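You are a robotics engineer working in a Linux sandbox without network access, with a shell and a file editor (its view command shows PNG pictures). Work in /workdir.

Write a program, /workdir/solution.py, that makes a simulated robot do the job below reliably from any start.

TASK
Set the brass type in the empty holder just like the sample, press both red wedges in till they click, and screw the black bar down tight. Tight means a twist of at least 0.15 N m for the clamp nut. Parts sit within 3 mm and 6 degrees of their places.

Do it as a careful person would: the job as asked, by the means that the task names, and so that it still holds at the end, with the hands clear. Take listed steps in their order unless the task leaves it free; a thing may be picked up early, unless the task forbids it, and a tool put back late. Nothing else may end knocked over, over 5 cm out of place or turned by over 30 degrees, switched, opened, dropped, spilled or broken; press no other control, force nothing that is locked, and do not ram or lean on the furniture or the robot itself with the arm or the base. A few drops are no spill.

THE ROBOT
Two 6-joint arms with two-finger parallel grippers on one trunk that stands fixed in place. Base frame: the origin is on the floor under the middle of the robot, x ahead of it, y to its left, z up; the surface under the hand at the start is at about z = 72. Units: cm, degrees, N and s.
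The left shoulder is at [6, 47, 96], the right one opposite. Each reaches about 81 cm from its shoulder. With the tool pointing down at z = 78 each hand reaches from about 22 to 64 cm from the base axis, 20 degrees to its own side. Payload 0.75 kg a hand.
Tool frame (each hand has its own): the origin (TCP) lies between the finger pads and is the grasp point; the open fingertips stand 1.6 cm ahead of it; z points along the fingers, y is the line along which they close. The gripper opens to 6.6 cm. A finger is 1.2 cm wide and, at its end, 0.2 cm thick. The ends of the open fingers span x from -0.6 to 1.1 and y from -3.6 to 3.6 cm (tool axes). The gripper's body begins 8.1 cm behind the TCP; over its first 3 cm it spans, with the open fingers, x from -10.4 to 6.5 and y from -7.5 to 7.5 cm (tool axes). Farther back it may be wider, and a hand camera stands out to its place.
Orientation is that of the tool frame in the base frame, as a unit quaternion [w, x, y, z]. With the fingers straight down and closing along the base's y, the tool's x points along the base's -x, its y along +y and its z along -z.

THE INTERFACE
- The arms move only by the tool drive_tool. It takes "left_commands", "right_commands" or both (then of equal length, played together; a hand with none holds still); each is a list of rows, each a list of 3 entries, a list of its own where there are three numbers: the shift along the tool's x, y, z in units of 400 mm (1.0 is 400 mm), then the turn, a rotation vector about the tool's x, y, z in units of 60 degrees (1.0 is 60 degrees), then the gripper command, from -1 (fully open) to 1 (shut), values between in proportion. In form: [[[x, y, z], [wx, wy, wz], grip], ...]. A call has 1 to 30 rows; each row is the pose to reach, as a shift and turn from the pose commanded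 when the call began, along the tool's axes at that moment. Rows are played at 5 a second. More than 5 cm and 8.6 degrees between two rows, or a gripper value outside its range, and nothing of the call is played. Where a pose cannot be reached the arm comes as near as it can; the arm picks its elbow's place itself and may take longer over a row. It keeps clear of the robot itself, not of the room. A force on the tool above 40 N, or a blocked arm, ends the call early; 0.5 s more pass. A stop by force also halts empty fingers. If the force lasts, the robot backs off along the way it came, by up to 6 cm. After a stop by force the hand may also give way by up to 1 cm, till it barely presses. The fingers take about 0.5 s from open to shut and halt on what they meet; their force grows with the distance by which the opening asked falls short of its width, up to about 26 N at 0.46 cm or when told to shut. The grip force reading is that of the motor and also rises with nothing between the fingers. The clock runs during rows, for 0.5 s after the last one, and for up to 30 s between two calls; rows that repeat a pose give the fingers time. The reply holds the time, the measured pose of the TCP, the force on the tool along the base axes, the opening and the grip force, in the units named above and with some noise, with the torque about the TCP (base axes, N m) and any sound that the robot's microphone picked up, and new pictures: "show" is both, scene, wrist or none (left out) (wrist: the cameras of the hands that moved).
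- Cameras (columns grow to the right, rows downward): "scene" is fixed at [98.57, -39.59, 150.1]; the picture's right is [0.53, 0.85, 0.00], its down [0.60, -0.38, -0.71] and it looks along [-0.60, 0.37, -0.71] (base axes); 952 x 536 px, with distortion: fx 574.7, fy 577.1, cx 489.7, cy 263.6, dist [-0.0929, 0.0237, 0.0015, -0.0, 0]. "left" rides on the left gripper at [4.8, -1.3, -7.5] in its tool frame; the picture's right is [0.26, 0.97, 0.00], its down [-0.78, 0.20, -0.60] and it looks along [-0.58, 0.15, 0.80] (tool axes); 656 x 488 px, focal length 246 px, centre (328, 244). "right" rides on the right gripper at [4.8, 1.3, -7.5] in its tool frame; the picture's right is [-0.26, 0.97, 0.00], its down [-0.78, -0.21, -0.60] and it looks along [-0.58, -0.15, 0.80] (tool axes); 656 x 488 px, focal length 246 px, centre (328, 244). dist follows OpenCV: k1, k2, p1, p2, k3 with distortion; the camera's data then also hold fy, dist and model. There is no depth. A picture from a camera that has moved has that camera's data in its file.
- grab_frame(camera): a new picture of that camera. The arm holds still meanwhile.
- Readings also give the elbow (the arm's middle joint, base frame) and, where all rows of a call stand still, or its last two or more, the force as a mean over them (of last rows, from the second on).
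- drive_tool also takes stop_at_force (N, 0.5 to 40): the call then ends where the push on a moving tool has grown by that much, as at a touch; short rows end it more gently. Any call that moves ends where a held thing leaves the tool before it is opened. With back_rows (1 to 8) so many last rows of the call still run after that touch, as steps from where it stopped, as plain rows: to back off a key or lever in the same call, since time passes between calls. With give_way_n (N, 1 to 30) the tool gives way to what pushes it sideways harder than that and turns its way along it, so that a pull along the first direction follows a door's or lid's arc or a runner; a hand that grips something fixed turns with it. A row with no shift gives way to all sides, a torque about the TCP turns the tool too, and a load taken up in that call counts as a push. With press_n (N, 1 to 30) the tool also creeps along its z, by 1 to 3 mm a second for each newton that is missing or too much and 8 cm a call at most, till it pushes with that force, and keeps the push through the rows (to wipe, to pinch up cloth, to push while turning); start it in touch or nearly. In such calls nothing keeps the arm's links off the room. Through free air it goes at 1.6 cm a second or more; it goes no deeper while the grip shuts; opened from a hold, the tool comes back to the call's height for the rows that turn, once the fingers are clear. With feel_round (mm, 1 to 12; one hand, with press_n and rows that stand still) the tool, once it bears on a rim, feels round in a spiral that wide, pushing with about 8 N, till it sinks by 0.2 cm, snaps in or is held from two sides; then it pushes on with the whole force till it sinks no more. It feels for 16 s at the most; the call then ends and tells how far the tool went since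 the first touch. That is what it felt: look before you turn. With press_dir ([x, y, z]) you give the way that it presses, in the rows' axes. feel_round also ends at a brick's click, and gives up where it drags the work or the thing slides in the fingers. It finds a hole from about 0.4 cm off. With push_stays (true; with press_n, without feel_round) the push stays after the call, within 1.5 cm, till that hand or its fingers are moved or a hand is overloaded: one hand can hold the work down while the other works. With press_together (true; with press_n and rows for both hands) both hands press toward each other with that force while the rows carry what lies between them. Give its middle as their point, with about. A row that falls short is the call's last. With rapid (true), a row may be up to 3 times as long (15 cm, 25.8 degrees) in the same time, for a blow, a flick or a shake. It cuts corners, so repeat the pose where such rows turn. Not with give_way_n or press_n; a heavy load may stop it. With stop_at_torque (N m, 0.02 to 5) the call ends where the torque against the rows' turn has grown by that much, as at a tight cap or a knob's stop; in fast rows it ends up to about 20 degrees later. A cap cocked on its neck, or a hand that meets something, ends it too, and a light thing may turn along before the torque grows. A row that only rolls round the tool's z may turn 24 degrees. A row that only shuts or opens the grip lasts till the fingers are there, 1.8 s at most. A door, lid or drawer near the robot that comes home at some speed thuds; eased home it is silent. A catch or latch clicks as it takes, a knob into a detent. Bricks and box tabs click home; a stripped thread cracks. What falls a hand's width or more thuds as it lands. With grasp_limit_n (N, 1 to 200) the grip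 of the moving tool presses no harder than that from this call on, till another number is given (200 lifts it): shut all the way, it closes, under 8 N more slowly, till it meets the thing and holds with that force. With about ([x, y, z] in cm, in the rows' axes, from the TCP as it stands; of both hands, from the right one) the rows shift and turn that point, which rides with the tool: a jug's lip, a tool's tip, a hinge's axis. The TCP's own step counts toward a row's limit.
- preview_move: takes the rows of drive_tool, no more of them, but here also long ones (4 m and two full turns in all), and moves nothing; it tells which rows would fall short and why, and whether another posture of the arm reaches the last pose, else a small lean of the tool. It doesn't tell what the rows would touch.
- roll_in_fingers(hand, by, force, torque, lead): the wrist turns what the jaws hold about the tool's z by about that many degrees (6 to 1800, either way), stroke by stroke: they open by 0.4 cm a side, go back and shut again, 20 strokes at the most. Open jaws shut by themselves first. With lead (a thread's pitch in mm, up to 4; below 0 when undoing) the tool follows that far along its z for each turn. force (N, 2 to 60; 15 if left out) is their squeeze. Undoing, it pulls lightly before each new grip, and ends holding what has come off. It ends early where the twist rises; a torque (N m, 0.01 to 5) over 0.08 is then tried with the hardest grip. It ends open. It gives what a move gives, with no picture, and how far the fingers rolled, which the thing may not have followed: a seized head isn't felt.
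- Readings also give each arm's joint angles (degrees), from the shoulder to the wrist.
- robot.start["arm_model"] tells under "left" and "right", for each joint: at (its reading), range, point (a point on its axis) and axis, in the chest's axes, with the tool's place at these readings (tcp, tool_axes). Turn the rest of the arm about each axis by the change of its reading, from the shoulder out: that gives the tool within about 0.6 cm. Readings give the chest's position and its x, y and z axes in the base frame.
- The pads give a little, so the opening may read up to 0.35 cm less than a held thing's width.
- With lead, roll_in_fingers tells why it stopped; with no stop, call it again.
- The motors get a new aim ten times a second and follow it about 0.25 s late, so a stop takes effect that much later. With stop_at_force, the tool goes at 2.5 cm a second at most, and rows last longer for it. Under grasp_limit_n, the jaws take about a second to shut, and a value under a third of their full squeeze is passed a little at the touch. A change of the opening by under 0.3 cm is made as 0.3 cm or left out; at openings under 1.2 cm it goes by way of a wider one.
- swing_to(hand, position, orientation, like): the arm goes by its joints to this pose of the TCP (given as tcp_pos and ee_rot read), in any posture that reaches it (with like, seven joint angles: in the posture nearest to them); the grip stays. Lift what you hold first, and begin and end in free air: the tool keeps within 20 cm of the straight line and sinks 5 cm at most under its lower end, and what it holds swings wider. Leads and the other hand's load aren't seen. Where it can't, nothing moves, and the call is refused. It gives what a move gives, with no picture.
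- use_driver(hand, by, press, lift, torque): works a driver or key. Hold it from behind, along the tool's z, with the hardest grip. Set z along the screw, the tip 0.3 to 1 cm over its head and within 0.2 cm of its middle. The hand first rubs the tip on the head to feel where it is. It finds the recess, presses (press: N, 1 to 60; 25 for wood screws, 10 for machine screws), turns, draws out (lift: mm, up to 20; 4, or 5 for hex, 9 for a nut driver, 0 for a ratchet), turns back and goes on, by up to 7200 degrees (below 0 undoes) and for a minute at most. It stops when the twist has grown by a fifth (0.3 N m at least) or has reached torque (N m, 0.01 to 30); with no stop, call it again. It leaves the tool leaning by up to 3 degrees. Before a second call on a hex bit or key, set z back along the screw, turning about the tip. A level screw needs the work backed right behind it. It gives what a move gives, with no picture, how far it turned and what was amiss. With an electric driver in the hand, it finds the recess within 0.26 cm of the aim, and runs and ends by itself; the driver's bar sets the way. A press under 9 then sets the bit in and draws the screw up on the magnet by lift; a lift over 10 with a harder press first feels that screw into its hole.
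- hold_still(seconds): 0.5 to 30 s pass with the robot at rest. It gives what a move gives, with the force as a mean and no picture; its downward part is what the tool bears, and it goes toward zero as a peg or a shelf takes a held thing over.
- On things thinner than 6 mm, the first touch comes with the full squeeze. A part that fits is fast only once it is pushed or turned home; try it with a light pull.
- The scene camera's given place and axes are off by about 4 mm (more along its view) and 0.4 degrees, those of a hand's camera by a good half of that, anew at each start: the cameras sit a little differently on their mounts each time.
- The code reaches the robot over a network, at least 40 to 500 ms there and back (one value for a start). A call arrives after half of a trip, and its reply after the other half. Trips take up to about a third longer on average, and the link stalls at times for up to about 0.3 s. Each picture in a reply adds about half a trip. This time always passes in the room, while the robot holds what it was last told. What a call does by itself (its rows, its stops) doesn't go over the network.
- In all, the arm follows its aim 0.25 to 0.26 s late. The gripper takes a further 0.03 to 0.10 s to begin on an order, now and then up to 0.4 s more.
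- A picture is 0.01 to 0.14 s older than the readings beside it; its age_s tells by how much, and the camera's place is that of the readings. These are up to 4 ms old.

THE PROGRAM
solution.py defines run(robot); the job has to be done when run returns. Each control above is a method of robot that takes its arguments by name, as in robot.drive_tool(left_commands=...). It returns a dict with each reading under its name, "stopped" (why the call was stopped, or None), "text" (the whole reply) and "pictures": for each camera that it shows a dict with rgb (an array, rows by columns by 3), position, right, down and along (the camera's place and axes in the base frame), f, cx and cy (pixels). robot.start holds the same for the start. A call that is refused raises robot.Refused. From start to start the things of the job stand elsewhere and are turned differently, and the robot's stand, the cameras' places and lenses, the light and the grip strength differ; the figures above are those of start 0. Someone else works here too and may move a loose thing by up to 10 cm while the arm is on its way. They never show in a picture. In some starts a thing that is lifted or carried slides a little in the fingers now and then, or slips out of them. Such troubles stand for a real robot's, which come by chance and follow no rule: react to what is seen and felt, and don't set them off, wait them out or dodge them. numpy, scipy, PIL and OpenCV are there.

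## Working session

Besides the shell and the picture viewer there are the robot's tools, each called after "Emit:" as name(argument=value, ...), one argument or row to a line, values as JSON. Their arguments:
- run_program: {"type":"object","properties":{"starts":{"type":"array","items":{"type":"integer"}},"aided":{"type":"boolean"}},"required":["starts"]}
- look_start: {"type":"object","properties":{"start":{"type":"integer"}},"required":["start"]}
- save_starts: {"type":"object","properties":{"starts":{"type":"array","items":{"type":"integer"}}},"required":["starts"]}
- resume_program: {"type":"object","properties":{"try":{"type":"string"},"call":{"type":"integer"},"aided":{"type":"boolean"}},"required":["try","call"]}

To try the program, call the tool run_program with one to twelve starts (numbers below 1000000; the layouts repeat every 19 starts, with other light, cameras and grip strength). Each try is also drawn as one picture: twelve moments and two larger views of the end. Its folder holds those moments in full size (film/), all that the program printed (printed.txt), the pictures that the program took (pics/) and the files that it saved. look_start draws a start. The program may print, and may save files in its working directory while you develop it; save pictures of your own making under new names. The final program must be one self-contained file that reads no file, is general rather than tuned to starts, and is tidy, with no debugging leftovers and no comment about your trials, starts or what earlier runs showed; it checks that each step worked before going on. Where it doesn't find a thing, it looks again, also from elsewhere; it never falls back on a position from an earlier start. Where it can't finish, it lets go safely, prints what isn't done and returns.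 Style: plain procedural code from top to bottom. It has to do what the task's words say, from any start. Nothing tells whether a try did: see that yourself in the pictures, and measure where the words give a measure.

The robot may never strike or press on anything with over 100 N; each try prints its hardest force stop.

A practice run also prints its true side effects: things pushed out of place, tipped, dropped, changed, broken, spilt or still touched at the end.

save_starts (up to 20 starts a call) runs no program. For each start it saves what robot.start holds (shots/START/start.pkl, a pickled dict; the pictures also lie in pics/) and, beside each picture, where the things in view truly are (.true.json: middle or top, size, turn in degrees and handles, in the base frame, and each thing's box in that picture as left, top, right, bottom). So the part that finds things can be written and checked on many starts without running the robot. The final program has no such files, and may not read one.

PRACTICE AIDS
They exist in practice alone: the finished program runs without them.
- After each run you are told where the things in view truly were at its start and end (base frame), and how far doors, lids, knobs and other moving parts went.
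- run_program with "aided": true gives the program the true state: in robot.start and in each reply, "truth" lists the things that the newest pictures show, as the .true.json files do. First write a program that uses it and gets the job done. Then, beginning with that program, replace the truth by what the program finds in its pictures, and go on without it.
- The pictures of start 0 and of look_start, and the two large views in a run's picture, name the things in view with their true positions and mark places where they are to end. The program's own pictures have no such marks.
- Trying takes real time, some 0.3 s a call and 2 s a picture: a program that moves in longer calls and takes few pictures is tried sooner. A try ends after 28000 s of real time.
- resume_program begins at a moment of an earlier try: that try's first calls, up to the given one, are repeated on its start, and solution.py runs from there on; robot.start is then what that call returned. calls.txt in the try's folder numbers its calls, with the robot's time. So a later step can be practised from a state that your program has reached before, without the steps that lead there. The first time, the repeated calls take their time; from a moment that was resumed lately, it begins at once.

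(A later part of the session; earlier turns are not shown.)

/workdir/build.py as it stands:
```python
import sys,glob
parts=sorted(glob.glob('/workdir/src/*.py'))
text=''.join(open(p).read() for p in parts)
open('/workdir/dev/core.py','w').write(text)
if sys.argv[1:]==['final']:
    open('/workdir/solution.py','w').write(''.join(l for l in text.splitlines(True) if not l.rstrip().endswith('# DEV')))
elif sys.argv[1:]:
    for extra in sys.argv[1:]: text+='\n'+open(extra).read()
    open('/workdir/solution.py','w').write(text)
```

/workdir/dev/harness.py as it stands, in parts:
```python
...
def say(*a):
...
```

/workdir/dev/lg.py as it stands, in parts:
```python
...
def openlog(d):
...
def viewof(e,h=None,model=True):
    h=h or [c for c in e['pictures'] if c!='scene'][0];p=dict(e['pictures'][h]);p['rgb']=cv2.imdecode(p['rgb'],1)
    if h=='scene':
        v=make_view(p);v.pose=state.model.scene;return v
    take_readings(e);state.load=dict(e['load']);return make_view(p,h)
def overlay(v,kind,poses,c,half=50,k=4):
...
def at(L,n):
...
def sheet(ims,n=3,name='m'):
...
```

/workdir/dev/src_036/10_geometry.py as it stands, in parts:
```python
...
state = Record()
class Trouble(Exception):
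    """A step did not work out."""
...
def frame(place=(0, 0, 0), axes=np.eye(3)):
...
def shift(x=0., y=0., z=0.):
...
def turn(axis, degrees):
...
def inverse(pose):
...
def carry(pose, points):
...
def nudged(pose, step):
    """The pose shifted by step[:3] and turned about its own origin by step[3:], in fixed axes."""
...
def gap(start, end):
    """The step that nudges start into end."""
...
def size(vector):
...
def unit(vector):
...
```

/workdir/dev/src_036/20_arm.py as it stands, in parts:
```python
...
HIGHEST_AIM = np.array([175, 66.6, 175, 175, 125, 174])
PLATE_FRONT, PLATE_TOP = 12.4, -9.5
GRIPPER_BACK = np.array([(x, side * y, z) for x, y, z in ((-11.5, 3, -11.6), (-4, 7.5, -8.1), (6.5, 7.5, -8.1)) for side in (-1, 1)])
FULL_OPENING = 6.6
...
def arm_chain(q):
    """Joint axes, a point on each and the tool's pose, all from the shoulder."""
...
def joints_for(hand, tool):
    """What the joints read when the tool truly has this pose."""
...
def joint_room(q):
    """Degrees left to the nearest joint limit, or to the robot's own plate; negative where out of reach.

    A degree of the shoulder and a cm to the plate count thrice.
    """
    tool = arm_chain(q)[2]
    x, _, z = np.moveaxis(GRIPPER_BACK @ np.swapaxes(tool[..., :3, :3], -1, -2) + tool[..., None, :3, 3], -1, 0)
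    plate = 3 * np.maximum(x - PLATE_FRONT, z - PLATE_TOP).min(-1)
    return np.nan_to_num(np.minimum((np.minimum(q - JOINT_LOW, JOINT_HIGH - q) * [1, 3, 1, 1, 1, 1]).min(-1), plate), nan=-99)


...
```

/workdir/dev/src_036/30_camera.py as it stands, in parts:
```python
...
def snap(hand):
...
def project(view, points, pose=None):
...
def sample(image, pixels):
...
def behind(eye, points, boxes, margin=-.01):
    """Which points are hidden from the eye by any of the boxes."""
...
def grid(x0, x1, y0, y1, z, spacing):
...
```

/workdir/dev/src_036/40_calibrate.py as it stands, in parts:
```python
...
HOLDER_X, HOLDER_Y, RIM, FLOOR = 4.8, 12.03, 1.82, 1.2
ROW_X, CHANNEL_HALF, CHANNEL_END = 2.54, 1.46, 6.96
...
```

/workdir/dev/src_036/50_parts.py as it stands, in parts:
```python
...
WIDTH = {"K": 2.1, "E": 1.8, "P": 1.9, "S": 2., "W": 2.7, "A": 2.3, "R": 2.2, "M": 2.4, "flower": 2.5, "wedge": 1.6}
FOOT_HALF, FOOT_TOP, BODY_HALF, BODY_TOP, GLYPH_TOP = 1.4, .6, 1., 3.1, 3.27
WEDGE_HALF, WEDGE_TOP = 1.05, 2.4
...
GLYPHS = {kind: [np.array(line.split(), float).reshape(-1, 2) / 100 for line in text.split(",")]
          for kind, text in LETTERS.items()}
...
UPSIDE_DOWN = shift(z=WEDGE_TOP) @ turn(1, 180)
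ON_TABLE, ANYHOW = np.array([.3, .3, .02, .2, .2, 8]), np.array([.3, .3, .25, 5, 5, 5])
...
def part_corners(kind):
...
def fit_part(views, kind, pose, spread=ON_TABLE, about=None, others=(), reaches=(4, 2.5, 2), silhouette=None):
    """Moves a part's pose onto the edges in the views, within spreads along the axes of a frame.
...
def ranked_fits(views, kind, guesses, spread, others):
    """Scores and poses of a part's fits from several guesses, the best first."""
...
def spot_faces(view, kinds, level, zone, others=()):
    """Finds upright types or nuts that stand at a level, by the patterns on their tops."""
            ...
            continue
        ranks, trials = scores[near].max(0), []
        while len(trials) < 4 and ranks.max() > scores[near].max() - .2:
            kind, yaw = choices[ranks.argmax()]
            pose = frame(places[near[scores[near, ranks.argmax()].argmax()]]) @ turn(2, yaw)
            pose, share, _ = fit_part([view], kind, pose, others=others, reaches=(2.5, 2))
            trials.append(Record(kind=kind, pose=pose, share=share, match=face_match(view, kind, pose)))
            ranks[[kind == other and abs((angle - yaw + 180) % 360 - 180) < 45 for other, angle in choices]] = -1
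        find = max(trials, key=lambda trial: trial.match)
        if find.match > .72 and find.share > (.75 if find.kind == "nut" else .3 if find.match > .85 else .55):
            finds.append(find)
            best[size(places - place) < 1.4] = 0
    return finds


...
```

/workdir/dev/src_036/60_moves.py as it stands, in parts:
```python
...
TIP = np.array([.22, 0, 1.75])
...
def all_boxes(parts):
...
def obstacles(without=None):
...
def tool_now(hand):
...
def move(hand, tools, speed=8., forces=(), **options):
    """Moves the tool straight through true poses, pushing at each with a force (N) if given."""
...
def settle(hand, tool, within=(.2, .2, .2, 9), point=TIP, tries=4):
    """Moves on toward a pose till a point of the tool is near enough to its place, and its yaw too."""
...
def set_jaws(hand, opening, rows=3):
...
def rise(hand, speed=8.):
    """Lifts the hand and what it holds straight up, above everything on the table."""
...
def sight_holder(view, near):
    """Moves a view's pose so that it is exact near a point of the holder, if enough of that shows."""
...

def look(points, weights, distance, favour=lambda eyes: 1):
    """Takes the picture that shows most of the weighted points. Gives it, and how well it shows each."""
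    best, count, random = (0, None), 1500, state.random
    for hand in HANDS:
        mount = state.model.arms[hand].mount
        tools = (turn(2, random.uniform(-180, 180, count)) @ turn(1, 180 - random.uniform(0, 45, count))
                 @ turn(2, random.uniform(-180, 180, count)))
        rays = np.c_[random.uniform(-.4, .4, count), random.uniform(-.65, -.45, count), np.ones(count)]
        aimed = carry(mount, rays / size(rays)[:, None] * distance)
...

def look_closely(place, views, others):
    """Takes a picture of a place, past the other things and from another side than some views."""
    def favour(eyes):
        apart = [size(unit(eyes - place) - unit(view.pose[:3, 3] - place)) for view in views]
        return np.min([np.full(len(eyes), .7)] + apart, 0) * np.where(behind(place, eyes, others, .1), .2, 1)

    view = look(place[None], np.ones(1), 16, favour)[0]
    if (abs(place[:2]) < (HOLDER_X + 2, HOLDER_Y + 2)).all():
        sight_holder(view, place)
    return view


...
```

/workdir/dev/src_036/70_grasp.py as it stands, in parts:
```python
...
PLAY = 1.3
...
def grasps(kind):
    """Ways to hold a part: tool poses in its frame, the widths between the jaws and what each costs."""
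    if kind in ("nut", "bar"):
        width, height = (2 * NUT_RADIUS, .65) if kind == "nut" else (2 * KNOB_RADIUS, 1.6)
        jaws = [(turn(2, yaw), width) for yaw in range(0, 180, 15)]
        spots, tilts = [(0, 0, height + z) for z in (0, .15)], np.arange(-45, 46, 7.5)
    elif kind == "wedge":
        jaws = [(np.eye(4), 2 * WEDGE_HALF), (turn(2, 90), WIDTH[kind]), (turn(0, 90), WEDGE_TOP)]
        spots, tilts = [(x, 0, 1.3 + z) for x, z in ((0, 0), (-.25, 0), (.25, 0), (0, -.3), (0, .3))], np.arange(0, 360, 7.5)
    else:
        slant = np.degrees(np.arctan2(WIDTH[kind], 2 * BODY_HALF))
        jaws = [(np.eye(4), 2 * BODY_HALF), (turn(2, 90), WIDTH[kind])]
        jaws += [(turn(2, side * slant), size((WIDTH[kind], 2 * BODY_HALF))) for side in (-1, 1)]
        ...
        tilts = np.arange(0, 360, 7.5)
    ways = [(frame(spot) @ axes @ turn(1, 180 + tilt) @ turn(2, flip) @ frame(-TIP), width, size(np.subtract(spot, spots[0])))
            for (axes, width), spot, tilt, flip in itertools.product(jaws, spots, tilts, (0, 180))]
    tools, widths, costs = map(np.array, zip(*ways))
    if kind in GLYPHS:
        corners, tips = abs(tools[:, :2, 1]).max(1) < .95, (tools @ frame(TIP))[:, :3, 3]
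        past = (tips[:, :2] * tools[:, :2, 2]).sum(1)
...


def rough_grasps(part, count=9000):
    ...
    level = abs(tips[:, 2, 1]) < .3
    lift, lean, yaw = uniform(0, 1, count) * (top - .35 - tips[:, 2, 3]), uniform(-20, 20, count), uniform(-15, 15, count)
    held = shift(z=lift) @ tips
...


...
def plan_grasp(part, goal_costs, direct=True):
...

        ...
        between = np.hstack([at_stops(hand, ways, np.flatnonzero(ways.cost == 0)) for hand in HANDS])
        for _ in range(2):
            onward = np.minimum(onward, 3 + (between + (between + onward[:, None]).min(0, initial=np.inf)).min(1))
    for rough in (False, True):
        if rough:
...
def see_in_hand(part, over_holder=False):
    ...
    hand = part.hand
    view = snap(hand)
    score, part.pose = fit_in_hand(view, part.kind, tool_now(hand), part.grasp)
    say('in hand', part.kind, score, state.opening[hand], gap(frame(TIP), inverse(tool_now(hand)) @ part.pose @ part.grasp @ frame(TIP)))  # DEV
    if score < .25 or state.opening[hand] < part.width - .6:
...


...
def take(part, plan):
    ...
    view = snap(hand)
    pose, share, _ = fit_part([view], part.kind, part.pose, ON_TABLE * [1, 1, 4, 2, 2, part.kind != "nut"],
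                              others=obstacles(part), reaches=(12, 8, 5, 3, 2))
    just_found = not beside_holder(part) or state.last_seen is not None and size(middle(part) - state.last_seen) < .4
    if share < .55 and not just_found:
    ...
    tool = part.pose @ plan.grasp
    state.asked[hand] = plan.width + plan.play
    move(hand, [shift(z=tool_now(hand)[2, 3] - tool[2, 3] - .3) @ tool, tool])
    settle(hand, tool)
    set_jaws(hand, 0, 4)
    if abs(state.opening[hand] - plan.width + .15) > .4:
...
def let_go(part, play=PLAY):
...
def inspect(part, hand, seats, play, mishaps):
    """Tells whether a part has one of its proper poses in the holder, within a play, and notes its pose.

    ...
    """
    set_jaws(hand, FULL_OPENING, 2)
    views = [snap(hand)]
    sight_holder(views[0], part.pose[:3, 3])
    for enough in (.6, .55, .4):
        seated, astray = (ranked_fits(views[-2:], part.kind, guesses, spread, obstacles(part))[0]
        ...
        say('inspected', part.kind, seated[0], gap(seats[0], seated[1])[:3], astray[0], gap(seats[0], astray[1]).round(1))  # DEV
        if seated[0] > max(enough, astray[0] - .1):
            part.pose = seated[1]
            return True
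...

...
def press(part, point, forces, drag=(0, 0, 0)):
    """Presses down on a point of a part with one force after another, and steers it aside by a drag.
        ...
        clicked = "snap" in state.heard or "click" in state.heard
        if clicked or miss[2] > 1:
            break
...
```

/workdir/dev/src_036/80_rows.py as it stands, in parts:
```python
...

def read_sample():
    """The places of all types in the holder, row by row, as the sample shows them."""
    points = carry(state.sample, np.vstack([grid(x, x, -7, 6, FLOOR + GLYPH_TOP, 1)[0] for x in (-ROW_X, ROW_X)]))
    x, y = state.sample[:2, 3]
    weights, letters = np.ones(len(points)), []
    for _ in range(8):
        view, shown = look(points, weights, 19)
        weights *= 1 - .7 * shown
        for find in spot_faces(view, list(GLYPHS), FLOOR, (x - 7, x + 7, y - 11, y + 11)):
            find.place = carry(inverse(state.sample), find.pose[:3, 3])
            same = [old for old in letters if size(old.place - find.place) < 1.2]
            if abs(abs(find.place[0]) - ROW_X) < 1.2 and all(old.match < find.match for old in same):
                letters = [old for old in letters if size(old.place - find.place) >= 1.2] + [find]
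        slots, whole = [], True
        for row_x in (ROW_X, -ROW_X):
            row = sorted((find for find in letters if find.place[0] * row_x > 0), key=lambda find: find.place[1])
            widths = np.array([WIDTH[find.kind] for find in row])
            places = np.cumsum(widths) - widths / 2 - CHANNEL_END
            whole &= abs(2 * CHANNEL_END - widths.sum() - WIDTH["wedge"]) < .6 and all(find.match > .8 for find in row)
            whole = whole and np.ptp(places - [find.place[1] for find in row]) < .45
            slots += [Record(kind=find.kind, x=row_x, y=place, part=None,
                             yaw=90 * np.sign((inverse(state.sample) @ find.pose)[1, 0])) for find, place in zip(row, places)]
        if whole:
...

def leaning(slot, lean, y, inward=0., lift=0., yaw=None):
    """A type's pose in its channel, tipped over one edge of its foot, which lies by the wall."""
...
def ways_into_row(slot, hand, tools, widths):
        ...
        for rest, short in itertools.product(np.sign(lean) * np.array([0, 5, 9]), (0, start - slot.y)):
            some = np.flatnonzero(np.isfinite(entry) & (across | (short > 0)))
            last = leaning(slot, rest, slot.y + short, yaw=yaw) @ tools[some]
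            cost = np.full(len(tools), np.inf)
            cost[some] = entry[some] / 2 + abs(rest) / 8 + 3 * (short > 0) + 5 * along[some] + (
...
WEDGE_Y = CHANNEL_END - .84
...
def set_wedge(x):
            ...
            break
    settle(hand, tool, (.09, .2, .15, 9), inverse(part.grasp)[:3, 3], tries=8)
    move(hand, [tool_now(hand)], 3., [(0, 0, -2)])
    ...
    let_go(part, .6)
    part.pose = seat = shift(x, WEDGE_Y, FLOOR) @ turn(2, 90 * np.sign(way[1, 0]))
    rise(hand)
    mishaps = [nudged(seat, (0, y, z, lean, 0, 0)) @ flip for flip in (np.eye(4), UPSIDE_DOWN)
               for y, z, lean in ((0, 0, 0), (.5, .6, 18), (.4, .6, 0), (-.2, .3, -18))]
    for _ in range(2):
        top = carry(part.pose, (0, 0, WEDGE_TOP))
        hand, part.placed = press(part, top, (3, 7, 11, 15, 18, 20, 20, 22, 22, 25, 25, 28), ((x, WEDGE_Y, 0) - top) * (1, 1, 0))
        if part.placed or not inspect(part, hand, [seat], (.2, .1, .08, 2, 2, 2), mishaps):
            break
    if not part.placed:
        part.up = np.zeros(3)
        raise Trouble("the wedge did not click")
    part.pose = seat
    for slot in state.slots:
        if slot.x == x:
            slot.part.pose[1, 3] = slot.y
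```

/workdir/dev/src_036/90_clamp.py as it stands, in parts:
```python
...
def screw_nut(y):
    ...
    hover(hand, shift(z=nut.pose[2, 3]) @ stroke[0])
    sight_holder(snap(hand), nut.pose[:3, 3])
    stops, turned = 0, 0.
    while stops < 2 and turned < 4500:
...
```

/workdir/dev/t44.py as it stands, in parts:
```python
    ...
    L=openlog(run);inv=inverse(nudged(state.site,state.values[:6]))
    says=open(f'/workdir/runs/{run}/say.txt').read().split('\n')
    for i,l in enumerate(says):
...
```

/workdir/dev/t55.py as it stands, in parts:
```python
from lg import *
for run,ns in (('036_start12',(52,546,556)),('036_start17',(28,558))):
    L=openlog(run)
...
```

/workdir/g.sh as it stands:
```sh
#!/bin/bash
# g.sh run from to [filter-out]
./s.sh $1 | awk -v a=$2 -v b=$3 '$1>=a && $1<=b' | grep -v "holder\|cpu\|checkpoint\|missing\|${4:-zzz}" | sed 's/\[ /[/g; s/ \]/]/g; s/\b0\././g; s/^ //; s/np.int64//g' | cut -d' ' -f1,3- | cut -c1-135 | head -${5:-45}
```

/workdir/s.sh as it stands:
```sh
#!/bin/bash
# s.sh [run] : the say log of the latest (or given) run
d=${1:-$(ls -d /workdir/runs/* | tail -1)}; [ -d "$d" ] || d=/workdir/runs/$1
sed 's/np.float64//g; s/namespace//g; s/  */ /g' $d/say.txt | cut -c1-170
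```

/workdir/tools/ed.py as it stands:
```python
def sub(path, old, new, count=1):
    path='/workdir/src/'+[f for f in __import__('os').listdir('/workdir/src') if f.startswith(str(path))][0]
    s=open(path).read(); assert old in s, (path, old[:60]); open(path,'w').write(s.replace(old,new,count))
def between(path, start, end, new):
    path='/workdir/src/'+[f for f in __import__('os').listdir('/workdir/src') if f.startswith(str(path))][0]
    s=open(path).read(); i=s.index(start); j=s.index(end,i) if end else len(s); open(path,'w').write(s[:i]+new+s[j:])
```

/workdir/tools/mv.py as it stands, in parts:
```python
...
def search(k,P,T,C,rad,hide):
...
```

```bash
cd /workdir; cat > dev/t56.py <<'E'
from lg import *
import re
ims=[]
for s in (8,10,12,17,18):
    run='036_start%d'%s; L=openlog(run); lines=open(f'/workdir/runs/{run}/say.txt').read().split('\n')
    state.parts=[p for p in state.parts if p.kind in GLYPHS]
    k=0
    for i,l in enumerate(lines):
        if 'STEP 13' in l: x=ROW_X
        if 'STEP 14' in l: x=-ROW_X
        if 'lowered' in l:
            n=int(l.split()[0]); v=at(L,n); 
            core.say=lambda *a:None
            pose,share,_=fit_part([v],'holder',np.eye(4),np.array([.25,.25,.2,.4,.4,.4]),frame((x,6,3)),all_boxes(state.parts),(12,7,4,2)); v.pose=inverse(pose)@v.pose
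            seat=shift(x,WEDGE_Y,FLOOR)@turn(2,90)
            sc,p=ranked_fits([v],'wedge',[shift(d)@seat for d in (-.3,0,.3)],ANYHOW*[1,1,.5,.6,.6,.6],obstacles())[0]
            np_=len([m for m in lines[i+1:i+30] if ' press ' in m and 'snap' not in m and int(m.split()[0])<n+25])
            print(s,n,x,l[l.index('lowered'):].replace('  ',' '),'| %.2f'%sc,carry(p,(0,0,WEDGE_TOP))-carry(seat,(0,0,WEDGE_TOP)),np_)
            ims.append(overlay(v,'wedge',[p],project(v,carry(seat,(0,0,1))),45,3))
sheet(ims,4)
E
cd dev; python t56.py
```

```text
8 261 2.54 lowered 0.15 [ 0.01 -0.07 0.12 -0.28 -0.4 -0.39] | 0.90 [ 0.    0.01 -0.08] 4
8 400 -2.54 lowered 0.15 [-0.03 -0.16 0.29 -0.69 -0.18 -0. ] | 0.72 [-0.2  -0.11 -0.09] 12
8 494 -2.54 lowered 0.15 [-0.08 0.06 -0.06 -0.09 0.04 0.46] | 0.88 [ 0.04  0.02 -0.12] 3
10 249 2.54 lowered 0.15 [-0.04 0.02 -0.22 0.17 0.16 0.05] | 0.74 [ 0.03  0.01 -0.13] 5
10 287 -2.54 lowered 0.15 [-0.11 0.01 -0.2  0.25 -0.21 -0.21] | 0.72 [ 0.01 -0.   -0.14] 4
12 362 2.54 lowered 0.15 [-0.05 -0.03 -0.11 -0.07 0.1  0.11] | 0.68 [ 0.05 -0.   -0.11] 4
12 399 -2.54 lowered 0.15 [-0.08 -0.02 -0.19 0.34 0.06 -0.11] | 0.79 [ 0.04 -0.   -0.11] 3
17 352 2.54 lowered 0.15 [-0.07 0.07 -0.06 0.22 -0.06 -0.23] | 0.64 [ 0.04 -0.   -0.14] 4
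17 397 -2.54 lowered 0.15 [-0.04 0.03 -0.15 0.13 0.04 -0.1 ] | 0.64 [ 0.04  0.01 -0.11] 3
18 366 2.54 lowered 0.15 [-0.06 -0.11 -0.1  0.03 0.02 0.01] | 0.35 [ 0.29 -0.14 -0.03] 12
18 435 -2.54 lowered 0.15 [-0.24 -0.01 -0.4  0.41 0.09 -0.34] | 0.55 [-0.35  0.04 -0.15] 12
18 523 -2.54 lowered 0.15 [ 0.05 0.03 -0.24 0.01 -0.23 0.23] | 0.60 [0.03 0.05 0.02] 3
```

View /workdir/v/m.png

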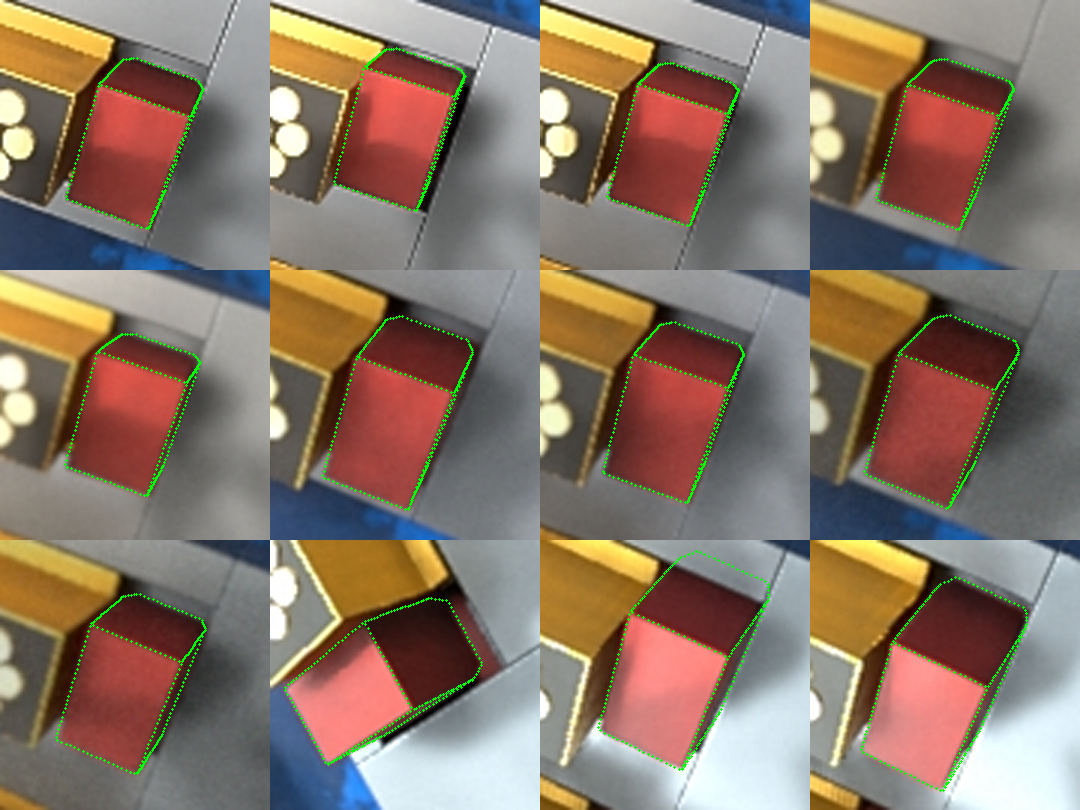

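```bash
cd /workdir; ./g.sh 036_start17 192 240 "settled" 30; echo; ./g.sh 036_start18 146 200 "settled" 30; echo; ./g.sh 036_start10 213 222; cat > dev/t57.py <<'E'
from lg import *
import re
ims=[]
def plan_pose(run,n):
    l=[l for l in open(f'/workdir/runs/{run}/say.txt') if ' plan ' in l and int(l.split()[0])<n][-1]
    return l.split()[3],nudged(np.eye(4),np.array(re.search(r'\[(.*?)\]',l).group(1).split(),float))
for run,ns in (('036_start18',(150,178,180,182,184)),('036_start10',(217,))):
    L=openlog(run)
    for n in ns:
        k,p=plan_pose(run,n); v=at(L,n); r=fit_part([v],k,p,ON_TABLE*[1,1,4,2,2,1],reaches=(12,8,5,3,2))
        ims.append(overlay(v,k,[p,r[0]],project(v,carry(p,(0,0,2))),60,3))
sheet(ims,3)
E
cd dev; python t57.py
```

```text
192 plan W right .82 [-13.06 -4.17 . . . 120.] tilt 7.5 w 2.0 False
202 in hand W .62 1.95 [.06 -.01 -.08 .32 -.57 .21]
202 way 0 (yaw=(-90.0), lean=-16, start=(-5.01), rest=(0), short=0) .6
204 down [-.08 .13 .12 .14 -.22 .08] 1.95 62.06
205 slid [-.04 .04 .09 .14 .02 .18]
210 inspected W .56 [.04 -. .] .68 [. -.3 .1 -5.1 .9 .5]
212 inspected W .52 [.02 .01 .] .76 [-. -.1 .1 -2. 1.5 .]
214 inspected W .7 [.04 -.02 .01] .81 [.1 . . .2 -1. .4]
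214 TROUBLE the W does not stand flat in its row
220 rows in doubt
220 plan W right 12.56 [-2.49 -5.6 1.2 .91 -.65 -89.59] tilt 16.0 w 2.7 [-13. -4. . -. -. -105.]
227 in hand W .79 2.65 [.01 -. -.05 .16 .21 -.12]
230 plan W right 1.01 [-12.89 -3.98 . -. -. -105.] tilt 7.5 w 2.0 False
237 in hand W .65 1.95 [. -.01 -.09 .11 -.25 .11]
237 way 0 (yaw=(-90.0), lean=-16, start=(-5.01), rest=(0), short=0) .66
239 down [-.02 -.03 .11 .2 -.24 -.16] 1.95 63.58
240 slid [.06 -.01 .09 .08 -.16 -.03]

147 plan S right 10.32 [-12.97 5.87 . . . -45.] tilt 30.0 w 2.83 False
150 not there .36
150 plan S right 10.32 [-12.38 6.17 -.01 . -.03 -45.13] tilt 29.99 w 2.83 False
157 in hand S .74 2.74 [-.03 .27 -.02 -.15 .27 .01]
157 way 9 (yaw=(-90.0), lean=-16, start=(3.1182110786709663), rest=(-5), short=(1.4782110786709666)) 6.25
159 down [-.03 -.17 -.03 -.14 -.22 -.01] 2.74 62.96
164 inspected S .82 [.02 .25 -.02] .84 [. .3 -. .3 -.2 .8]
164 shove options 479
164 finger right 7.21 tilt 45.0 [46.79 65.01 51.39 -44.13 31.29 -131.5]
170 shoved [-.21 .02 -.33]
174 inspected S .8 [.09 .17 -.] .5 [-.2 .2 .3 1.5 13.8 .2]
174 STEP 7 setting the flower
174 plan flower left 10.94 [-5. 14.35 -. .01 -. -108.11] tilt 37.5 w 3.2 False
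178 not there .23
178 plan flower left 10.68 [-5.21 13.8 .02 -.03 .12 -48.46] tilt 37.39 w 3.2 False
180 not there .28
180 plan flower left 9.49 [-6.97 19.36 . -.02 . -157.31] tilt 37.5 w 3.2 False
182 not there .28
182 plan flower left 10.67 [-4.81 14.29 . -.01 .01 -109.52] tilt 37.49 w 3.2 False
184 not there .31
186 plan flower left 11.36 [-5.01 14.32 . -.01 -.02 -47.07] tilt 37.51 w 3.2 False
193 in hand flower .66 3.1 [-.04 .04 -.02 .33 -.28 .12]
193 way 45 (yaw=(-90.0), lean=-16, start=(5.361419167147963), rest=(-5), short=(1.471419167147963)) 6.17
195 down [-.15 .08 -.09 .25 .26 .02] 3.1 64.54
200 inspected flower .84 [.05 .08 -.] .86 [.1 .1 -. -.7 -.9 -.3]
200 shove options 820
200 finger left 6.17 tilt 45.0 [-43.64 61.2 59.47 32.77 15.48 -88.13]

215 inspected M .68 [.03 .07 -.01] .72 [. . -. -.4 .3 .4]
215 STEP 12 setting the flower
215 plan flower left .79 [-9.26 16.39 -. -.03 -.04 165.43] tilt 7.49 w 2.0 False
217 not there .46
217 plan flower left .81 [-9.28 16.36 -. -.05 -.08 103.21] tilt 7.51 w 2.0 False
220 settled 0 [-.13 . .07 -.19]
```

View /workdir/v/m.png

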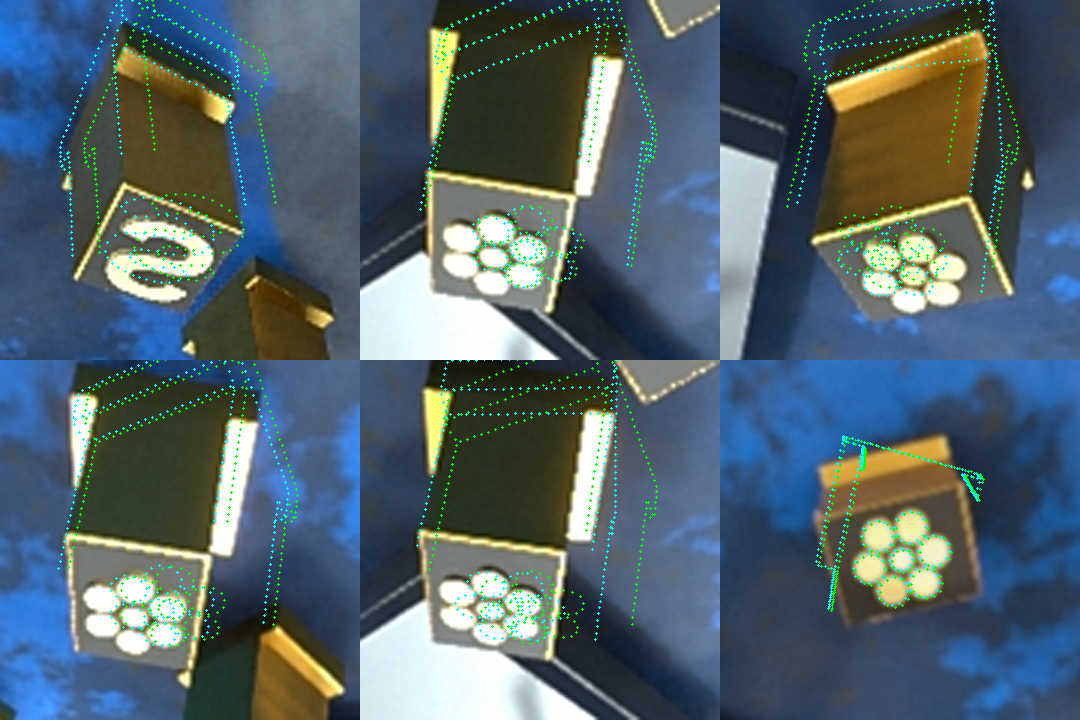

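```bash
cd /workdir; cat > dev/t58.py <<'E'
from lg import *
L=openlog('036_start12'); x,y=state.sample[:2,3]; ims=[]
for e in L:
    if e['n']<30 and set(e.get('pictures') or ())-{'scene'}:
        v=at(L,e['n']); f=spot_faces(v,list(GLYPHS),FLOOR,(x-7,x+7,y-11,y+11))
        f=sorted(f,key=lambda f:(f.pose[0,3]>x,f.pose[1,3]))
        print(e['n'],' '.join('%s%.2f(%.1f,%.1f)'%(k.kind[0],k.match,*carry(inverse(state.sample),k.pose[:3,3])[:2]) for k in f).replace('0.','.'))
        if len(ims)<2: ims.append(v.image.astype(np.uint8))
sheet(ims,2)
E
cd dev; python t58.py
```

```text
5 W.93(-2.5,-4.9) A.96(-2.4,-2.3) R.95(-2.2,-.0) M.94(-2.1,2.3) f.93(-2.0,4.8) K.93(2.7,-5.4) E.97(2.8,-3.4)
7 W.90(-3.4,-5.3) A.95(-3.2,-2.7) R.97(-3.1,-.5) M.96(-2.9,1.9) f.96(-2.8,4.4) K.94(1.8,-5.9) E.96(1.9,-3.8) E.95(2.0,-2.0) P.98(2.1,-.1) S.97(2.2,1.9) f.97(2.3,4.2)
9 W.91(-3.3,-5.1) A.94(-3.2,-2.5) R.95(-3.1,-.3) M.95(-2.9,2.1) f.96(-2.8,4.6) K.93(1.8,-5.6) E.96(1.9,-3.7) E.96(2.0,-1.8) P.97(2.1,.1) S.96(2.2,2.1) f.97(2.3,4.3)
11 W.91(-3.3,-5.1) K.92(1.8,-5.7) E.94(1.9,-3.7) E.95(2.0,-1.9) P.97(2.1,.0) S.96(2.2,2.0) f.96(2.3,4.3)
13 f.94(-2.7,4.3) K.91(1.8,-5.8) E.94(1.9,-3.8) E.93(2.0,-2.0) P.93(2.1,-.1) S.95(2.2,1.8) f.95(2.3,4.1)
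15 M.95(-3.0,1.8) f.94(-2.8,4.2) K.92(1.7,-5.9) E.95(1.8,-3.9) E.95(1.9,-2.1) P.97(2.0,-.3) S.95(2.1,1.7) f.91(2.2,4.0)
17 R.96(-3.0,-.5) M.96(-2.9,1.9) f.96(-2.8,4.3) K.93(1.8,-5.9) E.96(1.9,-3.9) E.96(2.0,-2.1) P.95(2.1,-.1) S.96(2.2,1.8) f.96(2.3,4.1)
19 A.95(-3.3,-2.8) R.96(-3.1,-.5) M.95(-3.0,1.8) f.96(-2.9,4.3) K.92(1.7,-5.9) E.94(1.8,-3.9) E.95(1.9,-2.1) P.97(2.0,-.2) S.95(2.1,1.8) f.97(2.2,4.0)
23 W.92(-3.3,-5.4) A.96(-3.1,-2.8) R.97(-3.0,-.5) M.96(-2.9,1.8) f.96(-2.7,4.4) K.96(1.9,-6.0) E.96(2.0,-4.0) E.96(2.1,-2.1) P.97(2.2,-.2) S.97(2.3,1.8) f.98(2.4,4.1)
25 A.95(-3.1,-2.8) R.94(-3.0,-.5) M.95(-2.9,1.8) f.94(-2.7,4.3) K.94(1.8,-5.9) E.97(1.9,-3.9) E.96(2.0,-2.1) P.97(2.1,-.2) S.96(2.2,1.8) f.97(2.3,4.1)
28 
```

```bash
cd /workdir/tools; python - <<'E'
from ed import *
# a
between(20,"    tool = arm_chain(q)[2]\n    x, _, z","    return np.nan_to_num(np.minimum((np","""    _, pivots, tool = arm_chain(q)
    points = GRIPPER_BACK @ np.swapaxes(tool[..., :3, :3], -1, -2) + tool[..., None, :3, 3]
    x, _, z = np.moveaxis(np.concatenate([points, pivots[..., 3:4, :] - WRIST_RADIUS], -2), -1, 0)
    plate = 3 * np.maximum(x - PLATE_FRONT, z - PLATE_TOP).min(-1)
""")
sub(20,"PLATE_FRONT, PLATE_TOP = 12.4, -9.5","PLATE_FRONT, PLATE_TOP, WRIST_RADIUS = 12.4, -9.5, 3.")
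# b
sub(80,"""            some = np.flatnonzero(np.isfinite(entry) & (across | (short > 0)))
""","""            some = np.flatnonzero(np.isfinite(entry) & (across | (short > 0)))
            some = some[joint_room(joints_for(hand, leaning(slot, rest, start, yaw=yaw) @ tools[some])) > 1]
""")
# c
sub(70,"""        jaws = [(turn(2, yaw), width) for yaw in range(0, 180, 15)]
""","""        jaws = [(turn(2, yaw) @ shift(x), width) for yaw in range(0, 180, 15) for x in (0, -.3, .3) if kind == "nut" or not x]
""")
between(70,"    ways = [(frame(spot) @ axes","    if kind in GLYPHS:\n        corners, tips","""    ways = [(frame(spot) @ axes @ turn(1, 180 + tilt) @ turn(2, flip) @ frame(-TIP), width,
             size(np.subtract(spot, spots[0])) + 5 * size(axes[:3, 3]))
            for (axes, width), spot, tilt, flip in itertools.product(jaws, spots, tilts, (0, 180))]
    tools, widths, costs = map(np.array, zip(*ways))
""")
sub(70,"uniform(0, 1, count) * (top - .35 - tips[:, 2, 3])","uniform(0, 1, count) * (top - .5 - tips[:, 2, 3])")
between(70,"    pose, share, _ = fit_part([view], part.kind, part.pose, ON_TABLE * [1, 1, 4","    just_found =","""    share = 0
    for x, y in ((0, 0), (.5, 0), (-.5, 0), (0, .5), (0, -.5)):
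        if share < .7:
            fit = fit_part([view], part.kind, shift(x, y) @ part.pose, ON_TABLE * [1, 1, 4, 2, 2, part.kind != "nut"],
                           others=obstacles(part), reaches=(12, 8, 5, 3, 2))
            pose, share = fit[:2] if fit[1] >= share else (pose, share)
""")
sub(70,"""    state.asked[hand] = plan.width + plan.play
    move(hand, [shift(z=tool_now(hand)[2, 3] - tool[2, 3] - .3) @ tool, tool])
    settle(hand, tool)
""","""    deeper = shift(z=-.35 * (part.kind == "nut")) @ tool
    state.asked[hand] = plan.width + plan.play
    move(hand, [shift(z=tool_now(hand)[2, 3] - tool[2, 3] - .3) @ tool, deeper])
    settle(hand, deeper)
""")
# d
between(80,"    settle(hand, tool, (.09, .2, .15, 9)","    for _ in range(2):\n        top = carry(part.pose","""    seat = shift(x, WEDGE_Y, FLOOR) @ turn(2, 90 * np.sign(way[1, 0]))
    mishaps = [nudged(seat, (0, y, z, lean, 0, 0)) @ flip for flip in (np.eye(4), UPSIDE_DOWN)
               for y, z, lean in ((0, 0, 0), (.5, .6, 18), (.4, .6, 0), (-.2, .3, -18))]
    seats, play, underside = [shift(step) @ seat for step in (0, -.3, .3)], (.2, .1, .08, 2, 2, 2), inverse(part.grasp)[:3, 3]
    for tries_left in range(3, -1, -1):
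        settle(hand, tool, (.09, .2, .15, 9), underside, tries=8)
        move(hand, [tool_now(hand)], 3., [(0, 0, -2)])
        say('lowered', back, gap(way, tool_now(hand) @ inverse(part.grasp)))  # DEV
        released = tool_now(hand)
        set_jaws(hand, part.width - .1, 2)
        let_go(part)
        rise(hand)
        if not inspect(part, hand, seats, play, mishaps):
            break
        miss = gap(part.pose, seat)[:2]
        if size(miss) < .13 or not tries_left:
            break
        state.asked[hand] = part.width + PLAY
        move(hand, [shift(z=2.) @ released, released])
        settle(hand, released, (.12, .2, .2, 9))
        set_jaws(hand, 0.)
        part.hand, tool = hand, shift(*miss, .3) @ tool_now(hand)
""")
sub(80,"""        top = carry(part.pose, (0, 0, WEDGE_TOP))
        hand, part.placed = press(part, top, (3, 7, 11, 15, 18, 20, 20, 22, 22, 25, 25, 28), ((x, WEDGE_Y, 0) - top) * (1, 1, 0))
        if part.placed or not inspect(part, hand, [seat], (.2, .1, .08, 2, 2, 2), mishaps):
            break
""","""        top = carry(part.pose, (0, 0, WEDGE_TOP))
        hand, part.placed = press(part, top, (3, 7, 11, 15, 18, 21, 24, 26, 28), ((x, WEDGE_Y, 0) - top) * (1, 1, 0))
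        if part.placed or not inspect(part, hand, seats, play, mishaps):
            break
""")
# e
sub(50,"""        find = max(trials, key=lambda trial: trial.match)
        if find.match > .72""","""        find = max(trials, key=lambda trial: trial.match)
        if find.kind == "flower":
            fits = [fit_part([view], "flower", find.pose @ turn(2, yaw), others=others, reaches=(2.5, 2)) for yaw in (0, 60, 120)]
            find.pose, find.share, _ = max(fits, key=lambda fit: fit[1])
        if find.match > .72""")
# g
sub(70,"""        if seated[0] > max(enough, astray[0] - .1):
""","""        alike = size(np.subtract(*(carry(fit[1], part_corners(part.kind)) for fit in (seated, astray)))).max() < .25
        if max(seated[0], astray[0] * alike) > max(enough, astray[0] - .1):
""")
# h
between(60,"def look_closely(place","    if (abs(place[:2]) < (HOLDER_X + 2","""def unlike(views, place, eyes):
    \"\"\"How far the eyes' lines of sight to a place are from those of some views.\"\"\"
    apart = [size(unit(eyes - place) - unit(view.pose[:3, 3] - place)) for view in views]
    return np.min([np.full(len(eyes), .7)] + apart, 0)


def look_closely(place, views, others):
    \"\"\"Takes a picture of a place, past the other things and from another side than some views.\"\"\"
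    view = look(place[None], np.ones(1), 16, lambda eyes: unlike(views, place, eyes) * np.where(behind(place, eyes, others, .1), .2, 1))[0]
""")
between(80,"def read_sample():","def leaning(slot",'''def read_sample():
    """The places of all types in the holder, row by row, as the sample shows them. A row is read whole from one picture."""
    rows, views, (x, y, _) = {ROW_X: None, -ROW_X: None}, [], state.sample[:3, 3]
    for _ in range(8):
        points = carry(state.sample, np.vstack([grid(row_x, row_x, -7, 6, FLOOR + GLYPH_TOP, 1)[0] for row_x in rows if not rows[row_x]]))
        views.append(look(points, np.ones(len(points)), 20, lambda eyes: unlike(views, points.mean(0), eyes).clip(0, .25))[0])
        finds = spot_faces(views[-1], list(GLYPHS), FLOOR, (x - 7, x + 7, y - 11, y + 11))
        for find in finds:
            find.pose = inverse(state.sample) @ find.pose
        for row_x in rows:
            row = sorted((find for find in finds if abs(find.pose[0, 3] - row_x) < 2 and find.match > .8), key=lambda find: find.pose[1, 3])
            widths = np.array([WIDTH[find.kind] for find in row])
            places = np.cumsum(widths) - widths / 2 - CHANNEL_END
            if abs(2 * CHANNEL_END - widths.sum() - WIDTH["wedge"]) < .6 and np.ptp(places - [find.pose[1, 3] for find in row]) < .45:
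                rows[row_x] = [Record(kind=find.kind, x=row_x, y=place, yaw=90 * np.sign(find.pose[1, 0]), part=None)
                               for find, place in zip(row, places)]
        if all(rows.values()):
            return rows[ROW_X] + rows[-ROW_X]
    raise Trouble("the sample could not be read")


''')
E
cd ..; python build.py; sed -n '/^def set_wedge/,$p' src/80*
```

```text
def set_wedge(x):
    """Packs a row with a wedge, stands the wedge in the gap behind it and presses it home."""
    ways_for = functools.partial(ways_for_wedge, x)
    part = fetch("wedge", lambda *grasp: ways_for(*grasp)[1].min(0))
    hand, aside = part.hand, shift(y=.4 + row_slack(x), z=.8)
    way = choose_way(part, ways_for, lambda way: aside @ way)
    move(hand, [shift(z=2.) @ aside @ way @ part.grasp, aside @ way @ part.grasp])
    move(hand, [shift(y=-.2, z=.8) @ way @ part.grasp] * 2, 3., [(0, 0, 0), (0, -3, 0)], rest=2)
    say('packed', gap(way, tool_now(hand) @ inverse(part.grasp)))  # DEV
    touch = np.clip(gap(way, tool_now(hand) @ inverse(part.grasp))[1], -.3, .1)
    for back in (.15, .35, -.05, .5):
        tool = shift(y=touch + back) @ way @ part.grasp
        move(hand, [shift(z=.8) @ tool, tool], 3.)
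        if gap(tool, tool_now(hand))[2] < .35:
            break
    seat = shift(x, WEDGE_Y, FLOOR) @ turn(2, 90 * np.sign(way[1, 0]))
    mishaps = [nudged(seat, (0, y, z, lean, 0, 0)) @ flip for flip in (np.eye(4), UPSIDE_DOWN)
               for y, z, lean in ((0, 0, 0), (.5, .6, 18), (.4, .6, 0), (-.2, .3, -18))]
    seats, play, underside = [shift(step) @ seat for step in (0, -.3, .3)], (.2, .1, .08, 2, 2, 2), inverse(part.grasp)[:3, 3]
    for tries_left in range(3, -1, -1):
        settle(hand, tool, (.09, .2, .15, 9), underside, tries=8)
        move(hand, [tool_now(hand)], 3., [(0, 0, -2)])
        say('lowered', back, gap(way, tool_now(hand) @ inverse(part.grasp)))  # DEV
        released = tool_now(hand)
        set_jaws(hand, part.width - .1, 2)
        let_go(part)
        rise(hand)
        if not inspect(part, hand, seats, play, mishaps):
            break
        miss = gap(part.pose, seat)[:2]
        if size(miss) < .13 or not tries_left:
            break
        state.asked[hand] = part.width + PLAY
        move(hand, [shift(z=2.) @ released, released])
        settle(hand, released, (.12, .2, .2, 9))
        set_jaws(hand, 0.)
        part.hand, tool = hand, shift(*miss, .3) @ tool_now(hand)
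    for _ in range(2):
        top = carry(part.pose, (0, 0, WEDGE_TOP))
        hand, part.placed = press(part, top, (3, 7, 11, 15, 18, 21, 24, 26, 28), ((x, WEDGE_Y, 0) - top) * (1, 1, 0))
        if part.placed or not inspect(part, hand, seats, play, mishaps):
            break
    if not part.placed:
        part.up = np.zeros(3)
        raise Trouble("the wedge did not click")
    part.pose = seat
    for slot in state.slots:
        if slot.x == x:
            slot.part.pose[1, 3] = slot.y
```

```bash
cd /workdir/tools; python - <<'E'
from ed import *
between(80,"    seat = shift(x, WEDGE_Y, FLOOR) @ turn(2, 90 * np.sign(way[1, 0]))\n    mishaps","    for _ in range(2):\n        top = carry(part.pose","""    seat = shift(x, WEDGE_Y, FLOOR) @ turn(2, 90 * np.sign(way[1, 0]))
    seats, play = [shift(step) @ seat for step in (0, -.3, .3)], (.2, .1, .08, 2, 2, 2)
    for tries_left in range(3, -1, -1):
        settle(hand, tool, (.09, .2, .15, 9), inverse(part.grasp)[:3, 3], tries=8)
        move(hand, [tool_now(hand)], 3., [(0, 0, -2)])
        say('lowered', back, gap(way, tool_now(hand) @ inverse(part.grasp)))  # DEV
        released = tool_now(hand)
        set_jaws(hand, part.width - .1, 2)
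        let_go(part)
        rise(hand)
        score, pose = ranked_fits([look_down(hand, seat[:3, 3])], "wedge", seats, play, obstacles(part))[0]
        part.pose = pose if score > .3 else seat
        miss = gap(part.pose, seat)[:2]
        say('centred', score, miss)  # DEV
        if size(miss) < .14 or not tries_left:
            break
        state.asked[hand] = part.width + PLAY
        move(hand, [shift(z=2.) @ released, released])
        settle(hand, released, (.12, .2, .2, 9))
        set_jaws(hand, 0.)
        part.hand, tool = hand, shift(*miss, .2) @ tool_now(hand)
    mishaps = [nudged(seat, (0, y, z, lean, 0, 0)) @ flip for flip in (np.eye(4), UPSIDE_DOWN)
               for y, z, lean in ((0, 0, 0), (.5, .6, 18), (.4, .6, 0), (-.2, .3, -18))]
""")
sub(60,'''def look(points, weights''','''def look_down(hand, near):
    """Opens a hand and takes its picture, made exact near a point of the holder."""
    if state.asked[hand] < FULL_OPENING:
        set_jaws(hand, FULL_OPENING, 2)
    view = snap(hand)
    sight_holder(view, near)
    return view


def look(points, weights''')
sub(70,"""    set_jaws(hand, FULL_OPENING, 2)
    views = [snap(hand)]
    sight_holder(views[0], part.pose[:3, 3])
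""","""    views = [look_down(hand, part.pose[:3, 3])]
""")
sub(70,"""    view = snap(hand)
    sight_holder(view, part.pose[:3, 3])
    error =""","""    view = look_down(hand, part.pose[:3, 3])
    error =""")
sub(90,"    sight_holder(snap(hand), nut.pose[:3, 3])\n","    look_down(hand, nut.pose[:3, 3])\n")
sub(70,"        if clicked or miss[2] > 1:","        if clicked or abs(miss[2]) > 1.2:")
E
cd ..; python build.py; cat dev/t48.py; ./s.sh 035_start7 | grep DROP;  ./s.sh 035_start2 | grep DROP;  ./s.sh 035_start5 | grep DROP;  ./s.sh 035_start14 | grep DROP
```

```text
from lg import *
core.say=lambda *a:None
import sys
ims=[]
for run,a,b,kind in (('032_start4',150,206,'A'),('032_start9',41,97,'K')):
    L=openlog(run);inv=inverse(nudged(state.site,state.values[:6]));state.random=np.random.default_rng(0)
    vs=[at(L,e['n']) for e in L if a<=e['n']<=b and e.get('pictures')]
    t=[t for e in L if e['n']>a for t in e.get('truth',[]) if 'r %s type'%kind.lower() in t['name']][0];c=carry(inv,t['centre']);print(run,c,t['yaw'],t['tilt'])
    good=[v for v in vs if in_sight(v,project(v,c[None]),25)[0] and size(v.pose[:3,3]-c)<27];print([size(v.pose[:3,3]-c).round() for v in good])
    for k,pair in enumerate(list(itertools.combinations(good,3))[::2]):
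        t0=time.time();s,pose=locate_stray(pair,kind,c+(1,-1,0),obstacles())
        print(round(s,2),carry(pose,(0,0,1.63)),np.degrees(np.arccos(pose[2,2])).round(),pose[:3,2],round(time.time()-t0,1))
        if k==0: ims+=[overlay(v,kind,[pose],project(v,c),35,4) for v in pair]
sheet(ims,3)
 56 124.2 DROP travel E [0.98 8.24 7.68] [7.1 2.6 1.6] y0 t0 [2.6 3.5 2.8] y-108 t84
 120 266.5 DROP holder E [ 2.69 -1.31 8.13] [ 2.3 -3.4 2.9] y-90 t0 [-7.5 5. 0.9] y58 t90
 46 106.7 DROP holder K [ 2.2 -5.53 6.5 ] [ 6.7 -5.5 1.6] y-90 t180
 237 713.9 DROP travel E [-1.92 0.21 11.71] [ 5.9 -7.9 1.7] y-3 t0 [-10.8 -2.8 0.9] y-116 t90
 95 198.5 DROP holder E [ 2.73 -0.6 7.41] [ 2. -3.7 2.9] y-90 t0 [-3.3 -4.1 2.6] y180 t98
 44 112.3 DROP travel K [-4.84 2.58 11.3 ] [-8.1 5.1 1.1] y110 t90
```

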